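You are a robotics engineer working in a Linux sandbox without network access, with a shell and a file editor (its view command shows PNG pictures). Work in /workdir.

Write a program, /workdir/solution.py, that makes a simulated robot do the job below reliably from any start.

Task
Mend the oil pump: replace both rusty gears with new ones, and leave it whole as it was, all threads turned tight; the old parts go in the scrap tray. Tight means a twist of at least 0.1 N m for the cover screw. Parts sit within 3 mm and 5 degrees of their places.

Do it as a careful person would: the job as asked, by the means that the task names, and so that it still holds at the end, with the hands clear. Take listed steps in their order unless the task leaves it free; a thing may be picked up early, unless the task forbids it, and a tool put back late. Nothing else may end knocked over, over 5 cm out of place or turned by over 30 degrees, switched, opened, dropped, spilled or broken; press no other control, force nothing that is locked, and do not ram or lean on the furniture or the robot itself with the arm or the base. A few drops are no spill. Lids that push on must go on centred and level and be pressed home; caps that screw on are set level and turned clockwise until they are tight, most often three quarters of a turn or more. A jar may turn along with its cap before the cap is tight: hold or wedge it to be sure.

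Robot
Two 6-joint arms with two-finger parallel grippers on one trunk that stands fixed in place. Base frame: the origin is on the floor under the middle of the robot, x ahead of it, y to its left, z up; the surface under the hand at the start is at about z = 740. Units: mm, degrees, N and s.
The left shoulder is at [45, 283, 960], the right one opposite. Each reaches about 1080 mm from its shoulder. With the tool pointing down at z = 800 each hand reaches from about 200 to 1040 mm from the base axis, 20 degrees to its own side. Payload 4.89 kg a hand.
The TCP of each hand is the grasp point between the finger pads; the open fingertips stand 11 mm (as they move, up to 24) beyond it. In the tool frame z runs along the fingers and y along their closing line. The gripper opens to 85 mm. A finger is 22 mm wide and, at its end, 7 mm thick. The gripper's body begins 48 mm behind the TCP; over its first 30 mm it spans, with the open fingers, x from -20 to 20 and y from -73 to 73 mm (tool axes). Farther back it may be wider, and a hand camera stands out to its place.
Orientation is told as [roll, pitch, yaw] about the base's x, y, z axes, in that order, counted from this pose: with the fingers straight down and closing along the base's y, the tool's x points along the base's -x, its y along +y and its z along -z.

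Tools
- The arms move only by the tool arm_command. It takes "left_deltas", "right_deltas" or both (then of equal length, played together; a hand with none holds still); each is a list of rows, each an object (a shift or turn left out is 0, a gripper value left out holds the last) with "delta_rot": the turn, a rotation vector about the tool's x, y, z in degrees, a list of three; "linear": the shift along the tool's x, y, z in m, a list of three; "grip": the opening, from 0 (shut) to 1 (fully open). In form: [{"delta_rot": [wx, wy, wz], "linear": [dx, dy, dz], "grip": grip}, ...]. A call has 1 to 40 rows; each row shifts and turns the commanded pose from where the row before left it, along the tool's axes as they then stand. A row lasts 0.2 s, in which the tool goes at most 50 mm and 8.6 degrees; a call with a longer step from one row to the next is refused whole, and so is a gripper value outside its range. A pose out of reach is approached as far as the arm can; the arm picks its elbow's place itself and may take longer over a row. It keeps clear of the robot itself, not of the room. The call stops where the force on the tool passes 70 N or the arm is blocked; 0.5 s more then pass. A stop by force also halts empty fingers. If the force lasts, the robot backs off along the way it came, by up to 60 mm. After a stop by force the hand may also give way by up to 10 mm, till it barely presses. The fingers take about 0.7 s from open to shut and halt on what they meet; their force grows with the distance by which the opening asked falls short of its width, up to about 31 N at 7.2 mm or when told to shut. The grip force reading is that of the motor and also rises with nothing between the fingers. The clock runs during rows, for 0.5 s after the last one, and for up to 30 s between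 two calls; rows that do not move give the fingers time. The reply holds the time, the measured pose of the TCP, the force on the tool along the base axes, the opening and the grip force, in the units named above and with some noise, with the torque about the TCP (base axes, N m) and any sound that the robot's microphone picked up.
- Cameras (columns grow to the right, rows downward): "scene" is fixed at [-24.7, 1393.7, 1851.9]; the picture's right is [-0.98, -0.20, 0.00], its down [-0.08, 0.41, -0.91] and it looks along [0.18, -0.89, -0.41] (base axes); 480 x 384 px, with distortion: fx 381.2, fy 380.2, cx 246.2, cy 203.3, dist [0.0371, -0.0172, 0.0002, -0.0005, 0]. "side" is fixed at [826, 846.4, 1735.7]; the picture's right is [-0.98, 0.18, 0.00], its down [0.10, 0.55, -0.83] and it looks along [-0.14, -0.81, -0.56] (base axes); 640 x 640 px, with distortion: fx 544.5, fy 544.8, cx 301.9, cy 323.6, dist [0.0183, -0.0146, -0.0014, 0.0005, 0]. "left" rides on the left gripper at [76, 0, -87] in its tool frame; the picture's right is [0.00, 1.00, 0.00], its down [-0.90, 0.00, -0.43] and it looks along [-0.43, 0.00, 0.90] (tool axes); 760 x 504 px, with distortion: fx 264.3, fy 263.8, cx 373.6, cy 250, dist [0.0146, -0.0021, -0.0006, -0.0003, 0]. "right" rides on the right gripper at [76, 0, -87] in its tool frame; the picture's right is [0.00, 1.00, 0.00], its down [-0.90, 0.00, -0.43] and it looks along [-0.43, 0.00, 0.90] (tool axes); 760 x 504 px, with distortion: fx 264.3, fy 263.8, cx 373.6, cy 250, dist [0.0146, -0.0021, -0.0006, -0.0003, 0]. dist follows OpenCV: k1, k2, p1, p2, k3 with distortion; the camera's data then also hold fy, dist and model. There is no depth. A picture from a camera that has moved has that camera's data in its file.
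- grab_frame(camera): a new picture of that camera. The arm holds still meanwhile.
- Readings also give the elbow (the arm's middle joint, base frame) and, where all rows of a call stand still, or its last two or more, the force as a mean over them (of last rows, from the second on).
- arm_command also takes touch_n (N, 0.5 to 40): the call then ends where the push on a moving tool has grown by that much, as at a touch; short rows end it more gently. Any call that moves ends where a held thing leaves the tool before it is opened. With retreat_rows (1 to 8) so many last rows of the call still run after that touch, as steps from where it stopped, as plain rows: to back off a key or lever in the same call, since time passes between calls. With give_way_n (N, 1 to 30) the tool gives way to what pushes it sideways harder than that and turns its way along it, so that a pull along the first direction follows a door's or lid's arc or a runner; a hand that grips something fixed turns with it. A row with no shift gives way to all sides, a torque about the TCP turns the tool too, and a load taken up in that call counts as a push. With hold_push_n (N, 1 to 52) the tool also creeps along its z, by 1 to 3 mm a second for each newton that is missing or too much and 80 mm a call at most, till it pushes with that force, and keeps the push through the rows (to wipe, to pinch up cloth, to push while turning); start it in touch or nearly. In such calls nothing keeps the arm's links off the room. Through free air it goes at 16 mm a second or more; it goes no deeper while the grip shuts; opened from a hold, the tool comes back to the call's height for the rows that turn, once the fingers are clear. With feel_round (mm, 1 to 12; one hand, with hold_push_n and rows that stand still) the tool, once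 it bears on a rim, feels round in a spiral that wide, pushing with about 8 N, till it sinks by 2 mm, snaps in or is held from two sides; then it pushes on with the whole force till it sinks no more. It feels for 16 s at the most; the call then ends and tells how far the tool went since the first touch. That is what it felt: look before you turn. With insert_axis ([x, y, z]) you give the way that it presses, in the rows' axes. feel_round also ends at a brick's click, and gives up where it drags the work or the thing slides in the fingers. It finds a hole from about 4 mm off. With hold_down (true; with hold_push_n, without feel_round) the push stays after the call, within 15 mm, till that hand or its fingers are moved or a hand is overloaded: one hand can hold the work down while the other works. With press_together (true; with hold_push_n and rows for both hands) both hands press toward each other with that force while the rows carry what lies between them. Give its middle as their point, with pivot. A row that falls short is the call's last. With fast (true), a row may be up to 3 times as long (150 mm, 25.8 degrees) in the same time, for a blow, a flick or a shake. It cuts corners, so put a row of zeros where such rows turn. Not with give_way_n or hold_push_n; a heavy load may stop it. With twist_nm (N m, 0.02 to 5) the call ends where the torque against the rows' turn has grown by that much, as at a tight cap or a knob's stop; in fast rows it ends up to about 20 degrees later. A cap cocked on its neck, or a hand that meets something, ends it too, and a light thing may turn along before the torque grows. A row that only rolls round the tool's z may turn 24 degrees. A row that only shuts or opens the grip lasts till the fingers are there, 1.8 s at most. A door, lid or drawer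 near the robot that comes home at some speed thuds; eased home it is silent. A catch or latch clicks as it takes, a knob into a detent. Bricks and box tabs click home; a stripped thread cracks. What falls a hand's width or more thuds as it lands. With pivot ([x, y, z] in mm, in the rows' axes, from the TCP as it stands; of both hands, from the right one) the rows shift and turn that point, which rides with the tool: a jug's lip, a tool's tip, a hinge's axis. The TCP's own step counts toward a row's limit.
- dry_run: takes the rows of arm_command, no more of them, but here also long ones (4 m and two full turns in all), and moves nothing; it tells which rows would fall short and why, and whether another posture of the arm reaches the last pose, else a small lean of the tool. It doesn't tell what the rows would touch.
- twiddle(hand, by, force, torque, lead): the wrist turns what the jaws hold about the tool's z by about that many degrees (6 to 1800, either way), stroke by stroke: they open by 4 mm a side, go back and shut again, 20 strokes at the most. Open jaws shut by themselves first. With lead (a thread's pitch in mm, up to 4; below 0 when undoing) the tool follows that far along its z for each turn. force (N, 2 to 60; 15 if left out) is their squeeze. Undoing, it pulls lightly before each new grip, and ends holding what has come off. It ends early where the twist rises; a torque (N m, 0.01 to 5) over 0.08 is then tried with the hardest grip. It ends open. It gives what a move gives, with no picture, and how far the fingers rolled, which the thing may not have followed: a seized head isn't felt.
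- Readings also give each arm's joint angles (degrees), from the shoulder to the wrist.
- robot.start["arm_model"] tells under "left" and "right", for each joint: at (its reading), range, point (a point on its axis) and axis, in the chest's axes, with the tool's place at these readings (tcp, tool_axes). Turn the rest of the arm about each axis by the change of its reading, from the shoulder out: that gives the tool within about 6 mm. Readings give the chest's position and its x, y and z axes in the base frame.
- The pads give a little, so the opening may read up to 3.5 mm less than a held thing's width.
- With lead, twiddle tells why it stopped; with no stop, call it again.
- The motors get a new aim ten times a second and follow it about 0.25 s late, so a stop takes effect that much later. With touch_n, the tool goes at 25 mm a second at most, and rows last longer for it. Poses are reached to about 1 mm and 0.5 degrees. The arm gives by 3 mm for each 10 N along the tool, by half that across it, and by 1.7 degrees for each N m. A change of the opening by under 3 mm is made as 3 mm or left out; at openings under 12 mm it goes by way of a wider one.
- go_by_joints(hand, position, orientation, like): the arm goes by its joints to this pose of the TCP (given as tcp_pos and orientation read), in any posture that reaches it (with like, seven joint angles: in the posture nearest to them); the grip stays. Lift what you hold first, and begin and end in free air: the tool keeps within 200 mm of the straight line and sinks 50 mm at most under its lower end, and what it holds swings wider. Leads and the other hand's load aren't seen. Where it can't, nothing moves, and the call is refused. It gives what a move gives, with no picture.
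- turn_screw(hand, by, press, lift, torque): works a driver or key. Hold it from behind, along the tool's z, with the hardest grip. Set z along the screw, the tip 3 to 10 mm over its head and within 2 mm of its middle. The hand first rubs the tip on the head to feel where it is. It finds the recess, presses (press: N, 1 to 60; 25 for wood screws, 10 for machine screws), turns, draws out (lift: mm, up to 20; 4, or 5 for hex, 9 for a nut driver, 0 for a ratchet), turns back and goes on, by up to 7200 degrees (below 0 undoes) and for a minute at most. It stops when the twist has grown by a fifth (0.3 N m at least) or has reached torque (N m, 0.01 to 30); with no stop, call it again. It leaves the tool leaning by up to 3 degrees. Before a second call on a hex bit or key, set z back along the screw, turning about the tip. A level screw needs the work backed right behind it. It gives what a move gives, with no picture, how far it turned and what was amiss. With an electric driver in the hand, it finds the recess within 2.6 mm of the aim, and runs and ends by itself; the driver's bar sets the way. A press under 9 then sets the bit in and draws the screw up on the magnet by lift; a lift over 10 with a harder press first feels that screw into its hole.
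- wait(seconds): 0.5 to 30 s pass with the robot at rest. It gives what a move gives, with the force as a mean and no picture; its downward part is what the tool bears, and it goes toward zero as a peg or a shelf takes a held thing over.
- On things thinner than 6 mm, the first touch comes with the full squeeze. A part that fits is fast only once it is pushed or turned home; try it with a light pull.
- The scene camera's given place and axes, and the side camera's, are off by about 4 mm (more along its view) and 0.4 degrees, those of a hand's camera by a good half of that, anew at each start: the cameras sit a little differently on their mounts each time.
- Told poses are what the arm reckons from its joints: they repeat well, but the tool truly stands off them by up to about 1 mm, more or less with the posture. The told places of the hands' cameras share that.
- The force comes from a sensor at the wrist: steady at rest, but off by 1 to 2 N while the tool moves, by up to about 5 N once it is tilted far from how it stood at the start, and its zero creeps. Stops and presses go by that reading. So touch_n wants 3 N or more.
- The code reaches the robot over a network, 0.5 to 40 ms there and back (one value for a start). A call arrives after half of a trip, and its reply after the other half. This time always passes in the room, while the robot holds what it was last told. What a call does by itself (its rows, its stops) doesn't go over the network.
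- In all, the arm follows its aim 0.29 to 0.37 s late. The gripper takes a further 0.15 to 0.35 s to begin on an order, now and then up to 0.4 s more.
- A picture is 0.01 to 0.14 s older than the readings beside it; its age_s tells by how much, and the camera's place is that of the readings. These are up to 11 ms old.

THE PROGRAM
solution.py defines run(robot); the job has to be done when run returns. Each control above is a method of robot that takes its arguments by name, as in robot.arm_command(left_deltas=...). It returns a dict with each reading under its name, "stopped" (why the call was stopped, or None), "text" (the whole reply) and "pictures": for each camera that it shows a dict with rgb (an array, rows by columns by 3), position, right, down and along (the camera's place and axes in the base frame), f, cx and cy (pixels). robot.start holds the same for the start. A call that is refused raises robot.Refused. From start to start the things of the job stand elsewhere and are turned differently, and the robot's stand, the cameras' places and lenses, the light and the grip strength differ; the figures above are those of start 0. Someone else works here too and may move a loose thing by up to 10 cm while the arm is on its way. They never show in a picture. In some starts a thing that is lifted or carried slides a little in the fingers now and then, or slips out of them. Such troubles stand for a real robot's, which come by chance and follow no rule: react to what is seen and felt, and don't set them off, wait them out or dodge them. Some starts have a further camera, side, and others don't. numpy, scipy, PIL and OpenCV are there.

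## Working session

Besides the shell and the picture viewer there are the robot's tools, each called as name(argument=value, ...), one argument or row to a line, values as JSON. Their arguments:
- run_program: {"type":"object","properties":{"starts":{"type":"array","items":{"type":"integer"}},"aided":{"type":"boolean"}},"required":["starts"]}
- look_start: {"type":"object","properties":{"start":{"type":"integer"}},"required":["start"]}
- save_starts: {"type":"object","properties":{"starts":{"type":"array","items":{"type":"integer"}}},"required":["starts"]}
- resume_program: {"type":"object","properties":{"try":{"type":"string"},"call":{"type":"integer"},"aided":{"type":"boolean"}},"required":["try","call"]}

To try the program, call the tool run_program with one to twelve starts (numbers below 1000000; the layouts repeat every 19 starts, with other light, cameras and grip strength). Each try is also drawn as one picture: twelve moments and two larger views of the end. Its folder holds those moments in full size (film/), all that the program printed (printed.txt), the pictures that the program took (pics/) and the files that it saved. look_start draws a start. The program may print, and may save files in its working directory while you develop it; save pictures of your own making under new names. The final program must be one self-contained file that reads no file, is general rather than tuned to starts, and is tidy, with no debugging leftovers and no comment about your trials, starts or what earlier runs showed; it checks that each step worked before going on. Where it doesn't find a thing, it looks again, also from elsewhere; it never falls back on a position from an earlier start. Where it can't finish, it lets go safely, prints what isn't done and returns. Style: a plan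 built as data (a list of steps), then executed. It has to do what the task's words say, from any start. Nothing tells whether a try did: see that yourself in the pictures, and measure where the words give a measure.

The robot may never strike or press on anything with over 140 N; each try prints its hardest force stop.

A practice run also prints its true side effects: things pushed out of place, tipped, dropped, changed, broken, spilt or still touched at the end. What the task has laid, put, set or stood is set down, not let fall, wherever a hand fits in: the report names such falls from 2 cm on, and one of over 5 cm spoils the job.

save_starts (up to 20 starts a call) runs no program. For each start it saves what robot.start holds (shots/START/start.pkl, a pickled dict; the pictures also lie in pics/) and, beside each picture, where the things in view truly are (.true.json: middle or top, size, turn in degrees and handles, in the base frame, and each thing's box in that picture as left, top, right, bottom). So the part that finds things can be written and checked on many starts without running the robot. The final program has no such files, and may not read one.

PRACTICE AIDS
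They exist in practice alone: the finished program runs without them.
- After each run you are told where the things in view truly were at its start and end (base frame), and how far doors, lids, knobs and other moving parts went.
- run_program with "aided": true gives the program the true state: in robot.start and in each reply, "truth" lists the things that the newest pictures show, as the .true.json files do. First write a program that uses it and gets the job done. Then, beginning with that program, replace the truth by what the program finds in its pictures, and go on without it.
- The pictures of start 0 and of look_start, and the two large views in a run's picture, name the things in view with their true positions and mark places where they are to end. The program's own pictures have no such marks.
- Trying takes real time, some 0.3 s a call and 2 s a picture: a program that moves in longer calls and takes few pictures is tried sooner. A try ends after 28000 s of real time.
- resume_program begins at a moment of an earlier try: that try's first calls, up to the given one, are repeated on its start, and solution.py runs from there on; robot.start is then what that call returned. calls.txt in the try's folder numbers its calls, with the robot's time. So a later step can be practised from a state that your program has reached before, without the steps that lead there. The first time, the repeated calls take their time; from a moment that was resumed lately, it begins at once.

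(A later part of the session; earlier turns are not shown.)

```bash
cd /workdir && cat src/c_job.py
```

```text
# -------------------------------------------------------- the state of the job

CREEP, SLOW = .03, .25      # paces, as shares of the arm's full speed
CAMERA = np.array([76., 0., -87.])
LOOKOUTS = [(740., 20.), (680., 200.), (820., 100.)]
BENCH_SPOTS = [(-110., -45., 0.), (130., -45., 0.), (-330., -45., 0.), (0., -110., 0.), (-220., -110., 0.)]


class Hold:
    """How a part lies in the left hand: its origin and axes in the tool's frame."""

    def __init__(self, arm, place, axes):
        self.offset, self.axes = arm.axes.T @ (place - arm.place), arm.axes.T @ axes

    def shift(self, pose):
        """The part was seen at this pose in its own former frame."""
        self.offset, self.axes = self.offset + self.axes @ pose[0], self.axes @ turn(pose[1] * UP)

    def tool(self, place, axes):
        """The TCP pose that puts the part's frame at place, with these axes."""
        tool_axes = axes @ self.axes.T
        return place - tool_axes @ self.offset, tool_axes

    def level(self, place, angle):
        return self.tool(place, turn(angle * UP))


class Job:
    def __init__(self, robot):
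        self.robot, self.arms = robot, Arms(robot)
        self.left, self.right = self.arms.left, self.arms.right
        self.mount, self.white = np.zeros(6), np.full(3, 170.)
        self.pump = self.driver = self.tray = self.cover = None
        self.driver_in, self.hold, self.tip = "bench", None, None
        self.screws = []

    def look(self, hold=None):
        """A picture from the left hand; given a hold, in the held part's own frame."""
        picture = dict(self.robot.grab_frame(camera="left")["pictures"]["left"])
        place, axes = self.left.place, self.left.axes
        if hold is not None:
            into, origin = (axes @ hold.axes).T, place + axes @ hold.offset
            picture.update({name: into @ picture[name] for name in ("right", "down", "along")},
                           position=into @ (picture["position"] - origin))
            place, axes = into @ (place - origin), into @ axes
        return View(picture, place, axes, self.left.width, self.mount, self.white)

    def travel(self, place, axes, height=CLEAR, opening=None):
        """Take the left hand up, across and down to a pose, and let it come to rest."""
        here = self.left.place
        waypoints = [(at(here, height), self.left.axes)] if here[2] < height - 3. else []
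        waypoints += [(at(place, height), axes)] if place[2] < height - 3. else []
        self.left.move(*waypoints, (place, axes), None, opening=opening)

    def look_at(self, spot, height=260., yaw=None):
        offset = CAMERA + height * np.array([-.14, 0., 1.])
        axes = self.left.lean_to_reach(at(spot, TABLE), offset, self.pump[1] + 90. if yaw is None else yaw)
        self.travel(at(spot, TABLE) - axes @ offset, axes)
        return self.look()

    def lower(self, place, axes, force=4.):
        """Creep toward a pose until something is touched; gives whether it was."""
        self.left.tare()
        return bool(self.left.push((place, axes, CREEP), touch_n=force))

    def seek(self, name, finder, least, height, hover, last_seen=None):
        """The pose of a part, from close above it. The hand stays there."""
        def sightings():
            if last_seen is not None:
                yield last_seen
            for yaw in (self.pump[1] + 90., self.pump[1] + 135.):
                for spot in place_of(self.pump, BENCH_SPOTS):
                    score, pose = finder(self.look_at(spot, yaw=yaw), at(spot, height), 220.)
                    if score > .8 * least:
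                        yield pose

        for pose in sightings():
            for _ in range(4):
                hover(pose)
                score, seen = finder(self.look(), at(pose[0], height), 110.)
                if score < least:
                    break
                if apart(seen[0], pose[0]) < 8. and abs(wrap(seen[1] - pose[1])) < 40.:
                    return seen
                pose = seen
        raise Trouble(f"{name} was not found")

    def shut(self, arm, name, least, most):
        if not least < arm.grip(0.) < most:
            raise Trouble(f"the {arm.hand} hand did not get hold of {name}")


# ------------------------------------------------------------------ the pump

def find_the_pump(job):
    """Find the pump, then circle over it to measure both it and the camera's place on the hand."""
    for spot in LOOKOUTS:
        view = job.look_at(spot, 380., -45.)
        score, job.pump = find_pump(view, at(spot, SCREW_TOP - 3.), 250.)
        if score > .35:
            break
    else:
        raise Trouble("the pump was not found")
    job.white = np.median(view.sample(view.rgb, place_of(job.pump, level_grid(ORIGIN, 14., 2.))), (0, 1))
    view.balance(job.white)
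    views, centre, offset = [view], at(job.pump[0], SCREW_TOP), np.array([0., 0., 60.])
    for yaw in job.pump[1] + np.array([270., 180., 90., 0.]):
        axes = job.left.lean_to_reach(centre, offset, yaw)
        job.travel(centre - axes @ offset, axes, height=0.)
        views.append(job.look())
    job.mount, job.pump, scatter = calibrate(views, job.pump)
    if scatter > .6:
        raise Trouble("the pump's screws were not seen well")
    job.screws = list(place_of((at(job.pump[0], SCREW_TOP), job.pump[1]), SCREWS))


# ----------------------------------------------------------- the screwdriver

# Place and axes of the screwdriver, tip down, where the hands pass it to each other.
STATION = np.array([635., 5., 975.]), turn(-145. * UP) @ turn([-12., -33., 0.]) @ axes_from(heading(-90.), -UP)


def right_hand_at_shaft(back=0.):
    place, axes = STATION
    return place + axes @ [23., 13. + back, 0.], axes_from(-axes[:, 1], axes[:, 0])


def left_hand_at_handle(way):
    place, axes = STATION
    if way == "along":
        return place + axes @ [DRIVER_GRIP + 2., 0., 0.], axes_from(axes[:, 0], axes[:, 2])
    axes = axes @ DRIVER_DROOP.T
    return place + axes @ [DRIVER_GRIP, 0., 12.], axes_from(-axes[:, 2], axes[:, 0])


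def lying(driver):
    return driver[0] - DRIVER_SAG * UP, turn(driver[1] * UP) @ DRIVER_DROOP


def right_hand_aside(job):
    job.right.move(right_hand_at_shaft(70.), (place_of(job.pump, [280., 120., 200.]), attitude(-20.)))


def pick_up_driver(job):
    def grasp(pose):
        return job.left.grasp(at(place_of(pose, [DRIVER_GRIP, 0., 0.]), TABLE + 2.), pose[1] + 180.)

    def hover(pose):
        place, axes = grasp(pose)
        job.travel(place + 85. * UP, axes, opening=55.)

    job.driver = job.seek("the screwdriver", find_driver, .6, TABLE + DRIVER_AXIS, hover, job.driver)
    place, axes = grasp(job.driver)
    job.left.move((place + 45. * UP, axes), (place, axes, SLOW))
    job.shut(job.left, "the screwdriver", 30., 39.)
    job.driver_in, job.hold = "across", Hold(job.left, *lying(job.driver))
    job.look()
    job.left.move((place + 40. * UP, axes, SLOW), (at(place, CLEAR), axes), None)
    job.look()


def give_driver_to_right_hand(job):
    place, axes = STATION
    if job.driver_in == "along":
        tool_axes = left_hand_at_handle("along")[1]
        pose = place + DRIVER_TIP * axes[:, 0] - tool_axes @ job.tip, tool_axes
    else:
        pose = job.hold.tool(place, axes)
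    job.travel(*pose, height=pose[0][2])
    job.look()
    job.right.move(right_hand_at_shaft(70.), (*right_hand_at_shaft(), SLOW), opening=40.)
    job.shut(job.right, "the screwdriver", 3., 9.)
    job.left.grip(55.)
    job.driver_in = "right"


def take_driver_from_right_hand(job, way):
    place, axes = left_hand_at_handle(way)
    if np.linalg.norm(job.left.place - place) > 30.:
        job.travel(place - 70. * axes[:, 2], axes, height=place[2], opening=55.)
        job.right.move(right_hand_at_shaft(70.), right_hand_at_shaft())
    job.left.move((place, axes))
    job.left.settle(place, axes, within=.6)
    job.shut(job.left, "the screwdriver", 30., 39.)
    job.right.grip(40.)
    right_hand_aside(job)
    job.driver_in, job.tip = way, np.array([0., 0., DRIVER_TIP - DRIVER_GRIP - 2.])
    job.hold = Hold(job.left, *STATION)


def hold_driver(job, way):
    """Have the screwdriver in the left hand, held "across" or "along" its handle."""
    if job.driver_in == "bench":
        pick_up_driver(job)
    if job.driver_in not in (way, "right"):
        give_driver_to_right_hand(job)
    if job.driver_in == "right":
        take_driver_from_right_hand(job, way)


def free_left_hand(job):
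    if job.driver_in in ("across", "along"):
        give_driver_to_right_hand(job)
        job.left.move((job.left.place - 70. * job.left.axes[:, 2], job.left.axes))
        right_hand_aside(job)


def put_driver_back(job):
    hold_driver(job, "across")
    place, axes = job.hold.tool(*lying(job.driver))
    job.travel(place + 60. * UP, axes, height=job.left.place[2])
    job.look()
    job.left.move((place + 7. * UP, axes, SLOW))
    job.lower(place - 5. * UP, axes)
    job.left.grip(55.)
    job.driver_in = "bench"
    job.left.move((place + 85. * UP, axes, 2 * SLOW), None)
    job.look()


# ---------------------------------------------------------------- the screws

class Stroker:
    """Turns a screw stroke by stroke. From where the bit sits in each stroke, it
    learns the screw's axis and the tip's place in the hand."""
    SWEEP, SEAT, PRESS = 273., SCREW_TOP - 2.6, 2.2

    def __init__(self, job, index, height):
        self.job, self.arm, self.height = job, job.left, height
        self.screw, self.tip, self.doubt = job.screws[index], job.tip, np.eye(4)
        axes = self.arm.lean_to_reach(at(self.screw, SCREW_TOP + 15.), self.tip, 0.)
        self.lean = yaw_and_lean(axes)[1]
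        self.middle = self.arm.plane(self.screw - axes @ self.tip, axes)[1]

    def pose(self, height, yaw, pace=1.):
        return at(self.screw, height), attitude(self.middle + yaw, self.lean), pace

    def feel(self):
        axes = self.arm.axes
        seen = (self.arm.place + axes[:, 2] * self.tip[2] + .1 * self.arm.force)[:2]
        model = np.hstack([np.eye(2), -axes[:2, :2]])
        self.doubt += .01 * np.eye(4)
        gain = self.doubt @ model.T @ np.linalg.inv(model @ self.doubt @ model.T + .16 * np.eye(2))
        change = gain @ (seen - model @ np.r_[self.screw[:2], self.tip[:2]])
        self.doubt -= gain @ model @ self.doubt
        self.screw[:2] += change[:2]
        self.tip[:2] += change[2:]
        self.height = self.arm.point(self.tip)[2]

    def follow(self, *waypoints, **options):
        stopped = self.arm.push(*waypoints, offset=self.tip, loaded=True, **options)
        self.feel()
        return stopped

    def come(self, way):
        point, axes, _ = self.pose(SCREW_TOP + THREAD + 6., -way * self.SWEEP / 2)
        self.job.travel(point - axes @ self.tip, axes, height=CLEAR + 20.)
        self.arm.tare()

    def stroke(self, way, pace=1.):
        """One stroke, anticlockwise for way 1; gives whether the screw resisted."""
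        first, now = -way * self.SWEEP / 2, wrap(yaw_and_lean(self.arm.axes)[0] - self.middle)
        above, pressed = self.height + 6., self.height - self.PRESS
        if self.follow(self.pose(above, now), None, self.pose(above, first), self.pose(self.height + 1., first),
                       self.pose(pressed, first, .1), self.pose(pressed, first + way * 47., pace), twist_nm=.5 if way > 0 else .3):
            return True
        pressed = self.height - self.PRESS
        return bool(self.follow(self.pose(pressed, first + way * 54.),
                                self.pose(pressed + way * .6, -first, pace), twist_nm=.5 if way > 0 else .3))

    def leave(self):
        self.arm.move((at(self.screw, self.height + 8.), self.arm.axes, SLOW), offset=self.tip)


def measure_tip(job):
    """Touch the cover's ridge with the tip for its length, and look at it there."""
    hold_driver(job, "along")
    ridge = at(job.pump[0], PUMP_FACE + COVER_RIDGE)
    axes = job.left.lean_to_reach(ridge + 15. * UP, job.tip, job.pump[1] + 90.)
    job.travel(ridge + 8. * UP - axes @ job.tip, axes, height=CLEAR + 20.)
    if not job.lower(ridge - 10. * UP - axes @ job.tip, axes, 3.):
        raise Trouble("the screwdriver's tip did not touch the cover")
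    job.tip[2] += (job.left.point(job.tip)[2] - ridge[2]) / -job.left.axes[2, 2]
    job.left.move((ridge + 3. * UP, axes), None, offset=job.tip)
    score, point = find_tip(job.look(), job.left.point(job.tip), 7.)
    if score < .4:
        raise Trouble("the screwdriver's tip was not seen")
    job.tip = job.left.axes.T @ (point - job.left.place)


def undo_screw(job, index):
    measure_tip(job)
    stroker = Stroker(job, index, SCREW_TOP - 1.)
    stroker.come(1)
    heights = []
    for _ in range(16):
        if stroker.stroke(1):
            raise Trouble("the screw is stuck")
        heights.append(stroker.height)
        if len(heights) >= 9 and heights[-1] > Stroker.SEAT + THREAD - 1.5 and heights[-1] - heights[-2] < .35:
            return stroker.leave()
    stroker.leave()
    raise Trouble("the screw did not come out")


def start_screw(job, index):
    if index == 0:
        measure_tip(job)
    stroker = Stroker(job, index, SCREW_TOP + THREAD - 1.)
    stroker.come(-1)
    for _ in range(6):
        if stroker.stroke(-1):
            raise Trouble("the screw is stuck")
        if stroker.height < Stroker.SEAT + THREAD - 1.5:
            job.screws[index][2] = stroker.height
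            return stroker.leave()
    stroker.leave()
    raise Trouble("the screw did not take its thread")


def tighten_screw(job, index):
    measure_tip(job)
    stroker = Stroker(job, index, job.screws[index][2] + 1.5)
    stroker.come(-1)
    for _ in range(14):
        if stroker.stroke(-1, 1. if stroker.height > Stroker.SEAT + 1.8 else .5):
            break
    else:
        raise Trouble("the screw did not get tight")
    for _ in range(12):
        if job.left.twist > .35:
            return stroker.leave()
        now = wrap(yaw_and_lean(job.left.axes)[0] - stroker.middle)
        stroker.follow(stroker.pose(stroker.height - Stroker.PRESS, now - 7.))
    raise Trouble("the screw did not get tight")


# ----------------------------------------------------------------- the cover

def cover_grasp(job, pose):
    return job.left.grasp(place_of(pose, [-2., 0., 1.5]), pose[1])


def lift_cover(job, pose):
    place, axes = cover_grasp(job, pose)
    job.travel(place + 25. * UP, axes, opening=50.)
    job.left.move((place, axes, SLOW))
    job.shut(job.left, "the cover", 21., 28.)
    job.hold = Hold(job.left, pose[0], turn(pose[1] * UP))
    job.look()
    job.left.tare()
    if job.left.push((place + 12. * UP, axes, 1.5 * CREEP), touch_n=8.):
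        raise Trouble("the cover is stuck")
    job.left.move((place + 30. * UP, axes, SLOW), None)
    job.look()


def free_spot(job, size):
    """A bare place on the bench for a thing of this size, near the pump and within easy reach."""
    step = 4.
    grid = level_grid(at(job.pump[0], TABLE), 340., step)
    own = (grid - job.pump[0]) @ turn(job.pump[1] * UP)
    allowed = (own[..., 1] < 30.) & (own[..., 0] < 120.) & (np.linalg.norm(grid - job.left.shoulder, axis=-1) < 880.)
    free = np.zeros_like(allowed)
    for spot in place_of(job.pump, BENCH_SPOTS):
        free |= allowed & free_ground(job.look_at(spot), grid, step, size, job.pump[1])
        room = np.minimum(step * ndimage.distance_transform_edt(free), 20.)
        if room.max() >= 12.:
            break
    if not free.any():
        raise Trouble("there is no room on the bench")
    merit = np.where(free, room - .03 * np.linalg.norm(own, axis=-1), -np.inf)
    return grid[np.unravel_index(merit.argmax(), merit.shape)]


def take_cover_off(job):
    free_left_hand(job)
    job.cover = free_spot(job, (112., 80.)) + COVER_PLATE * UP, job.pump[1]
    lift_cover(job, (job.pump[0] + COVER_PLATE * UP, job.pump[1]))
    place, axes = job.hold.level(*job.cover)
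    job.travel(place + 40. * UP, axes)
    job.look()
    job.left.move((place + 6. * UP, axes, SLOW))
    job.lower(place - 6. * UP, axes)
    job.left.grip(50.)
    job.left.move((place + 70. * UP, axes), None)
    job.look()


def put_cover_on(job):
    def hover(pose):
        place, axes = cover_grasp(job, pose)
        job.travel(place + 75. * UP, axes, opening=50.)

    job.cover = job.seek("the cover", find_cover, .4, TABLE + COVER_PLATE, hover, job.cover)
    lift_cover(job, job.cover)
    seen, share = fit_outline(view := job.look(job.hold), view.grey, COVER_OUTLINE, (ORIGIN, 0.))
    job.hold.shift(seen)
    place, axes = job.hold.level(job.pump[0] + COVER_PLATE * UP, job.pump[1])
    job.travel(place + 25. * UP, axes)
    job.left.settle(place + 25. * UP, axes)
    job.look()
    job.lower(place - 4. * UP, axes, 6.)
    if job.left.place[2] > place[2] + 2.:
        raise Trouble("the cover did not go on")
    job.left.grip(50.)
    job.left.move((place + 45. * UP, axes), None)
    job.look()


# ----------------------------------------------------------------- the gears

def scrap_gear(job, index):
    def hover(pose):
        job.look_at(pose[0], 300.)

    def find_tray_this_way(view, centre, radius):
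        score, (place, angle) = find_tray(view, centre, radius)
        return score, (place, job.pump[1] + wrap(angle - job.pump[1], 180.))

    job.tray = job.seek("the scrap tray", find_tray_this_way, .5, TABLE + TRAY_RIM, hover, job.tray)
    face = place_of(job.pump, BORES[index])
    place, axes = job.left.grasp(face + 1.5 * UP, job.pump[1] + 180.)
    job.travel(place + 35. * UP, axes, opening=26.)
    job.look()
    job.left.move((place, axes, SLOW))
    job.shut(job.left, "the rusty gear", 9., 14.)
    job.hold = Hold(job.left, face - GEAR_FACE * UP, turn(job.pump[1] * UP))
    job.left.move((place + 25. * UP, axes, .1), (at(place, CLEAR), axes), None)
    job.look()
    foot = at(place_of(job.tray, [22., 36. if index else -36., 0.]), TABLE + TRAY_FLOOR + 3.)
    place, axes = job.hold.tool(foot, turn(job.tray[1] * UP) @ turn([0., -30., 0.]))
    job.travel(place + 60. * UP, axes)
    job.look()
    job.left.move((place + 7. * UP, axes, SLOW))
    job.lower(place - 8. * UP, axes)
    job.left.grip(40.)
    job.left.move((place + 90. * UP, axes), None)
    job.look()


def pick_up_new_gear(job):
    def grasp(pose):
        return job.left.grasp(pose[0] + 1.5 * UP, bearing(pose[0] - job.left.shoulder) + 212., 30.)

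    def hover(pose):
        place, axes = grasp(pose)
        job.travel(place + 50. * UP, axes, opening=40.)

    gear = job.seek("a new gear", lambda *where: find_new_gear(*where, job.pump), .5, TABLE + GEAR_FACE, hover)
    place, axes = grasp(gear)
    job.left.move((place + 20. * UP, axes, 2 * SLOW), (place, axes, .1), None)
    job.look()
    job.shut(job.left, "the new gear", 9., 14.)
    job.hold = Hold(job.left, gear[0], turn(gear[1] * UP))
    job.look()
    job.left.move((place + 50. * UP, axes, SLOW), None)
    seen, share = fit_outline(view := job.look(job.hold), view.steel, GEAR_OUTLINE, (ORIGIN, 0.))
    job.hold.shift(seen)


def fit_gear(job, index):
    pick_up_new_gear(job)
    yaw = bearing(-job.hold.axes.T[:, 0])
    angle = job.pump[1] + index * GEAR_PITCH / 2
    angle += GEAR_PITCH * np.round((job.pump[1] - 10. - yaw - angle) / GEAR_PITCH)
    face = place_of(job.pump, BORES[index])
    place, axes = job.hold.level(face, angle)
    job.travel(place + 60. * UP, axes)
    job.look()
    job.left.move((place + 26. * UP, axes, SLOW), None)
    view = job.look()
    holes = place_of(job.pump, SCREWS[:2])
    seen = [dark_spot(view, hole, 3., 4.) for hole in holes]
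    errors = [spot - hole for spot, hole in zip(seen, holes) if spot is not None]
    if errors:
        face = face + np.mean(errors, 0)
    for x, y, twist in [(0, 0, 0), (1.2, 0, 0), (-1.2, 0, 0), (0, 1.2, 0), (0, -1.2, 0), (0, 0, 7), (0, 0, -7)]:
        place, axes = job.hold.level(place_of((face, job.pump[1]), [x, y, 0.]), angle + twist)
        job.left.move((place + 24. * UP, axes), loaded=True)
        job.left.settle(place + 24. * UP, axes)
        if not job.lower(place + 14. * UP, axes, 3.):
            break
    else:
        raise Trouble("the gear did not go in")
    job.lower(place - 3. * UP, axes, 8.)
    job.left.grip(26.)
    job.left.move((place + 50. * UP, axes), None)
    job.look()


def draw_back(job):
    job.left.move((job.left.place + 150. * UP, job.left.axes))


# ------------------------------------------------------------------ the plan

PLAN = [
    ("find the pump", find_the_pump),
    ("take up the screwdriver", hold_driver, "along"),
    *[(f"undo screw {i + 1}", undo_screw, i) for i in range(3)],
    ("take the cover off", take_cover_off),
    *[(f"scrap rusty gear {i + 1}", scrap_gear, i) for i in range(2)],
    *[(f"fit new gear {i + 1}", fit_gear, i) for i in range(2)],
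    ("put the cover on", put_cover_on),
    *[(f"start screw {i + 1}", start_screw, i) for i in range(3)],
    *[(f"tighten screw {i + 1}", tighten_screw, i) for i in range(3)],
    ("put the screwdriver back", put_driver_back),
    ("draw the hands back", draw_back),
]


def do_step(job, what, action, *arguments):
    try:
        action(job, *arguments)
        return True
    except (Trouble, job.robot.Refused) as trouble:
        print(f"{what}: {trouble}")
    return False


def run(robot):
    job = Job(robot)
    for number, step in enumerate(PLAN):
        if not do_step(job, *step):
            print("Not done:", ", ".join(what for what, *_ in PLAN[number:]))
            return
    print("The pump is mended.")
```

```bash
cd /workdir && cat dev/hook.py dev/build.py dev/log.py dev/lib.py dev/show.py dev/kin.py; ls runs; ls runs/020_start44 | head -30
```

```text
# ---- development harness
import json as _json, pickle as _pickle, time as _time, base64 as _b64, traceback as _tb, sys as _sys
np.set_printoptions(precision=2, suppress=True, linewidth=200)
class _Spy:
    def __init__(s, robot):
        s._r, s.start, s.Refused, s.n, s.log, s.step = robot, robot.start, robot.Refused, _FIRST, open('log.jsonl', 'w'), ''
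    def __getattr__(s, name):
        f = getattr(s._r, name)
        def call(**kw):
            s.n += 1
            r = f(**kw)
            fr = _sys._getframe(1); chain = []
            while fr and fr.f_code.co_name not in ('do_step', '_do', 'run'):
                chain.append('%s:%d' % (fr.f_code.co_name, fr.f_lineno)); fr = fr.f_back
            d = {k: v for k, v in r.items() if k not in ('pictures', 'text', 'truth') and not k.startswith('chest')}
            d['truth'] = [(t['name'], t['centre'], t['yaw'], t['tilt']) for t in r.get('truth', []) if 'centre' in t and 'yaw' in t and any(w in t['name'] for w in ('gear', 'cover', 'driver', 'tray', 'block'))]
            d.update(n=s.n, call=name, step=s.step, where=chain[::-1], text=[l for l in r.get('text', '').split('\n') if not l.startswith(('left', 'right', 'chest', 't:'))])
            s.log.write(_json.dumps(d, default=lambda o: np.asarray(o).tolist()) + '\n'); s.log.flush()
            return r
        return call
def _state(job):
    d = {k: v for k, v in job.__dict__.items() if k not in ('robot', 'arms', 'left', 'right')}
    d = {k: (('Hold', v.__dict__) if isinstance(v, Hold) else v) for k, v in d.items()}
    return _b64.b64encode(_pickle.dumps(d)).decode()
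_do = do_step
def do_step(job, what, *rest):
    job.robot.step = what; n0 = job.robot.n
    open('states.txt', 'a').write('%d\t%s\t%s\n' % (n0, what, _state(job)))
    ok = _do(job, what, *rest)
    print('%s %s: call %d t %.0f' % ('ok' if ok else 'FAILED', what, job.robot.n, job.arms.reading['t']))
    return ok
def note(*a):
    open('notes.txt', 'a').write('%d ' % _spy.n + ' '.join(('%.2f' % x if isinstance(x, float) else str(x)) for x in a) + '\n')
def _wrap(name):
    f = globals()[name]
    def g(*a, **k):
        r = f(*a, **k); note(name, *(r if isinstance(r, tuple) else (r,))); return r
    globals()[name] = g
for _n in _WATCH: _wrap(_n)
_feel = Stroker.feel
def _f(s):
    _feel(s); note('feel z', s.height, 'screw', s.screw[:2], 'tip', s.tip, 'F', s.arm.force, 'twist', s.arm.twist, 'w', s.arm.width, (s.job.arms.reading['stopped'] or '')[:30])
Stroker.feel = _f
_run, _init = run, Job.__init__
def _i(s, robot):
    _init(s, robot)
    if _STATE:
        for k, v in _pickle.loads(_b64.b64decode(_STATE)).items():
            if isinstance(v, tuple) and isinstance(v[0], str) and v[0] == 'Hold':
                h = Hold.__new__(Hold); h.__dict__.update(v[1]); v = h
            setattr(s, k, v)
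Job.__init__ = _i
def run(robot):
    global _spy
    _spy = _Spy(robot); t0 = _time.time()
    names = [p[0] for p in PLAN]
    PLAN[:] = PLAN[names.index(_FROM) if _FROM else 0: names.index(_TO) + 1 if _TO else None]
    try: _run(_spy)
    except Exception: _tb.print_exc(file=_sys.stdout)
    print('real %.0f s' % (_time.time() - t0))
"""build.py [final] | [from RUN STEP] [to STEP]"""
import sys,glob
src='\n'.join(open(f).read().rstrip('\n')+'\n\n' for f in sorted(glob.glob('/workdir/src/[a-z]_*.py'))).rstrip('\n')+'\n'
a=sys.argv[1:]
if a!=['final']:
    first,state,frm,to=0,'','',''
    if 'from' in a:
        i=a.index('from'); run,frm=a[i+1],a[i+2]
        for l in open(f'/workdir/runs/{run}/states.txt'):
            n,w,s=l.rstrip('\n').split('\t')
            if w==frm: first,state=int(n),s; break
        print('resume',run,'call',first)
    if 'to' in a: to=a[a.index('to')+1]
    watch=[w for w in ['find_pump','calibrate','find_driver','find_tray','find_cover','find_tip','find_new_gear','fit_outline','free_spot'] if 'def '+w+'(' in src]
    src+=f'\n_FIRST,_STATE,_FROM,_TO,_WATCH={first!r},{state!r},{frm!r},{to!r},{watch!r}\n'+open('/workdir/dev/hook.py').read()
open('/workdir/solution.py','w').write(src)
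compile(src,'solution.py','exec')
"""log.py RUN [n0 n1] : compact call log with the true in-hand poses"""
import sys,json,numpy as np
from scipy.spatial.transform import Rotation as Rot
np.set_printoptions(precision=1,suppress=True,linewidth=250)
def load(run): return [json.loads(l) for l in open(f'/workdir/runs/{run}/log.jsonl')]
def axes(d,h='left'): return Rot.from_euler('xyz',d[h+'_orientation'],degrees=True).as_matrix()@np.diag([-1.,1,-1])
def short(n): return {'stubby screwdriver':'drv','pump cover':'cov','cover screw':'scr','rusty gear':'old','new gear':'new'}.get(n,n)
if __name__=='__main__':
    L=load(sys.argv[1]); a=[int(x) for x in sys.argv[2:4]] or [0,9999]; last=None
    notes={}
    try:
        for l in open(f'/workdir/runs/{sys.argv[1]}/notes.txt'):
            if l[0].isdigit(): k=int(l.split()[0]); notes.setdefault(k,[]).append(l.rstrip().split(' ',1)[1].replace('np.float64','').replace('array','').replace('  ',' '))
    except FileNotFoundError: pass
    for d in L:
        if 'left_tcp_pos' in d: last=d
        if not a[0]<=d['n']<=a[1]: continue
        w='>'.join(x.split(':')[0] for x in d['where'][-5:] if x.split(':')[0] not in ('send','push','move'))
        if 'left_tcp_pos' in d:
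            p,R=np.array(d['left_tcp_pos']),axes(d)
            near=[f"{short(t[0])}{R.T@(t[1]-p)}y{t[2]:.0f}t{t[3]}" for t in d['truth'] if np.linalg.norm(t[1]-p)<60 and t[0]!='cover screw']
            print(d['n'],'%.0f'%d['t'],w[-34:],p,np.round(d['left_orientation']).astype(int),'F',np.array(d['left_ft_force']),'w',d['left_width'],d['right_width'],*near,(d.get('stopped') or '')[:90],*[t for t in d['text'] if any(k in t for k in ('leant','sound','heard','thud','click'))])
        else: print(d['n'],'   pic',w[-30:])
        for x in notes.get(d['n'],[]): print('      #',x)
def pics(run):
    import glob
    fs=[f for f in sorted(glob.glob(f'/workdir/runs/{run}/pics/*.png'),key=lambda f:int(f.split('/')[-1].split('_')[0])) if not f.split('/')[-1].startswith('000')]
    L=load(run); out=[]; last=None
    g=[]
    for d in L:
        if 'left_tcp_pos' in d: last=d
        if d['call']=='grab_frame': g.append((d,last))
    fs=fs[-len(g):]
    return {d['n']:(f,last,d) for f,(d,last) in zip(fs,g)}
import sys,glob,json,time,types,pickle
import numpy as np, cv2
sys.path.insert(0,'/workdir/dev')
import vis
np.set_printoptions(precision=2,suppress=True,linewidth=200)
S=types.ModuleType('S')
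exec(''.join(open(f).read() for f in sorted(glob.glob('/workdir/src/[a-z]_*.py'))),S.__dict__)
CR=np.array([0,1,0.]); 
def tool_of(c):
    M=np.column_stack([c['right'],c['down'],c['along']])
    a=np.radians(25.5); Mt=np.array([[0,-np.cos(a),-np.sin(a)],[1,0,0],[0,-np.sin(a),np.cos(a)]])
    R=M@Mt.T; return c['position']-R@[75.7,0,-87.5],R
def view(f,opening=85,mount=np.zeros(6),white=np.array([170.,170,170])):
    c=vis.load(f); p,R=tool_of(c); return S.View(c,p,R,opening,mount,white)
import log as LOG
def state(run,step=None):
    import base64
    ls=[l.rstrip('\n').split('\t') for l in open(f'/workdir/runs/{run}/states.txt')]
    l=[x for x in ls if x[1]==step][0] if step else ls[-1]
    return pickle.loads(base64.b64decode(l[2]))
def rview(run,n,st=None):
    st=st or state(run); f,last,d=LOG.pics(run)[n]
    return S.View(vis.load(f),np.array(last['left_tcp_pos']),LOG.axes(last),last['left_width'],st['mount'],st['white'])
"""show.py cols scale [crop=..] RUN:n RUN:n ... -> /tmp/m.png ; n may be a function name"""
import sys,subprocess; sys.path.insert(0,'/workdir/dev')
import log
a=sys.argv[1:]; fs=[]
for x in a[2:]:
    if ':' in x:
        r,ns=x.split(':'); P=log.pics(r)
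        for n in ns.split(','):
            fs+=[P[int(n)][0]] if n.isdigit() else [v[0] for k,v in P.items() if v[2]['where'][-2].startswith(n)]
    else: fs.append(x)
subprocess.run(['rm','-f','/tmp/m.png']); subprocess.run(['python3','/workdir/dev/mont.py','/tmp/m.png',a[0],a[1]]+fs)
from lib import *
from scipy.optimize import least_squares
from scipy.spatial.transform import Rotation
ST=pickle.load(open('/workdir/shots/0/start.pkl','rb'))
def fk(hand,q):
    m=ST['arm_model'][hand]; pts=np.array(m['point'],float); ax=np.array(m['axis'],float); tcp=np.array(m['tcp'],float); T=np.array(m['tool_axes'],float)
    if abs(np.linalg.det(T)-1)>.1: print('det')
    T=T.T if False else T
    for i in range(7):
        R=S.turn(ax[i]*(q[i]-m['at'][i])); p=pts[i].copy()
        pts[i+1:]=(pts[i+1:]-p)@R.T+p; ax[i+1:]=ax[i+1:]@R.T; tcp=R@(tcp-p)+p; T=R@T
    return pts+ST['chest position'],ax,tcp+ST['chest position'],T
def ik(hand,p,R,q0=None):
    q0=np.array(ST['arm_model'][hand]['at'] if q0 is None else q0,float)
    idx=[0,1,3,4,5,6]
    def f(x):
        q=q0.copy(); q[idx]=x; _,_,t,T=fk(hand,q)
        return np.r_[t-p,3*Rotation.from_matrix(T.T@R).as_rotvec(degrees=True)]
    r=least_squares(f,q0[idx]); q=q0.copy(); q[idx]=r.x
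    return q,np.linalg.norm(r.fun)
def path(hand,poses,q=None,n=5):
    out=[]
    for (p0,R0),(p1,R1) in zip(poses,poses[1:]):
        y0,l0=S.yaw_and_lean(R0); y1,l1=S.yaw_and_lean(R1)
        for s in np.arange(1,n+1)/n:
            q,e=ik(hand,p0+s*(p1-p0),S.attitude(y0+s*S.wrap(y1-y0),l0+s*(l1-l0)),q); out.append((q,e))
    return out
def bench_gap(hand,q,pump):
    pts,ax,t,T=fk(hand,q)
    segs=[(pts[3],pts[4],50),(pts[4]-ax[4]*45,pts[5],50),(pts[5]-ax[5]*50,pts[6],48),(pts[6]-T[:,2]*150,pts[6]+T[:,2]*80,48),(t+T@[76,0,-87],t+T@[76,0,-100],30),(t,t-T[:,2]*60,45)]
    segs.append((pts[4]+ax[4]*60,pts[4]-ax[4]*60,50))
    best=1e9
    for a,b,r in segs:
        P=((a+np.linspace(0,1,12)[:,None]*(b-a))-S.at(pump,0))@S.turn(-135*S.UP)
        d=np.linalg.norm(np.maximum(np.column_stack([320-P[:,0],25-P[:,1],P[:,2]-925]),0),axis=1).min()-r
        best=min(best,d)
    return best
PUMPS=[(796,33),(761,-3),(761,-74),(725,-38),(796,-38),(867,33)]
002_start0
003_start0
004_start0
005_start0
006_start0
007_start0
008_start0
009_start0
010_start0
011_start0
012_start0
013_start0
014_start0
015_start0
016_start0
017_start19
017_start20
017_start21
017_start25
017_start33
017_start36
018_start38
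018_start52
018_start55
019_start38
019_start44
019_start55
020_start38
020_start44
020_start55
calls.txt
film
film.png
log.jsonl
notes.txt
pics
printed.txt
solution.py
states.txt
```

```bash
cd /workdir && python3 - <<'E'
import json
for l in open('runs/020_start55/log.jsonl'):
    d=json.loads(l)
    if d.get('n') in (102,103,104):
        print({k:(v if k not in('truth',) else '...') for k,v in d.items()} if False else (d['n'], d.get('name'), d.get('text','')[:1500]))
        print(list(d.keys()))
E
```

```text
(102, None, [])
['stopped', 't', 'left_tcp_pos', 'left_orientation', 'left_ft_force', 'left_ft_torque', 'left_width', 'left_finger_force', 'left_joint angles', 'left_elbow', 'right_tcp_pos', 'right_orientation', 'right_ft_force', 'right_ft_torque', 'right_width', 'right_finger_force', 'right_joint angles', 'right_elbow', "left joints allow a turn about the tool's z of", 'truth', 'n', 'call', 'step', 'where', 'text']
(103, None, [])
['stopped', 't', 'left_tcp_pos', 'left_orientation', 'left_ft_force', 'left_ft_torque', 'left_width', 'left_finger_force', 'left_joint angles', 'left_elbow', 'left hand out of reach, approached as far as the arm can', 'right_tcp_pos', 'right_orientation', 'right_ft_force', 'right_ft_torque', 'right_width', 'right_finger_force', 'right_joint angles', 'right_elbow', "left joints allow a turn about the tool's z of", 'truth', 'n', 'call', 'step', 'where', 'text']
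(104, None, ['taken'])
['stopped', 'taken', 'truth', 'n', 'call', 'step', 'where', 'text']
```

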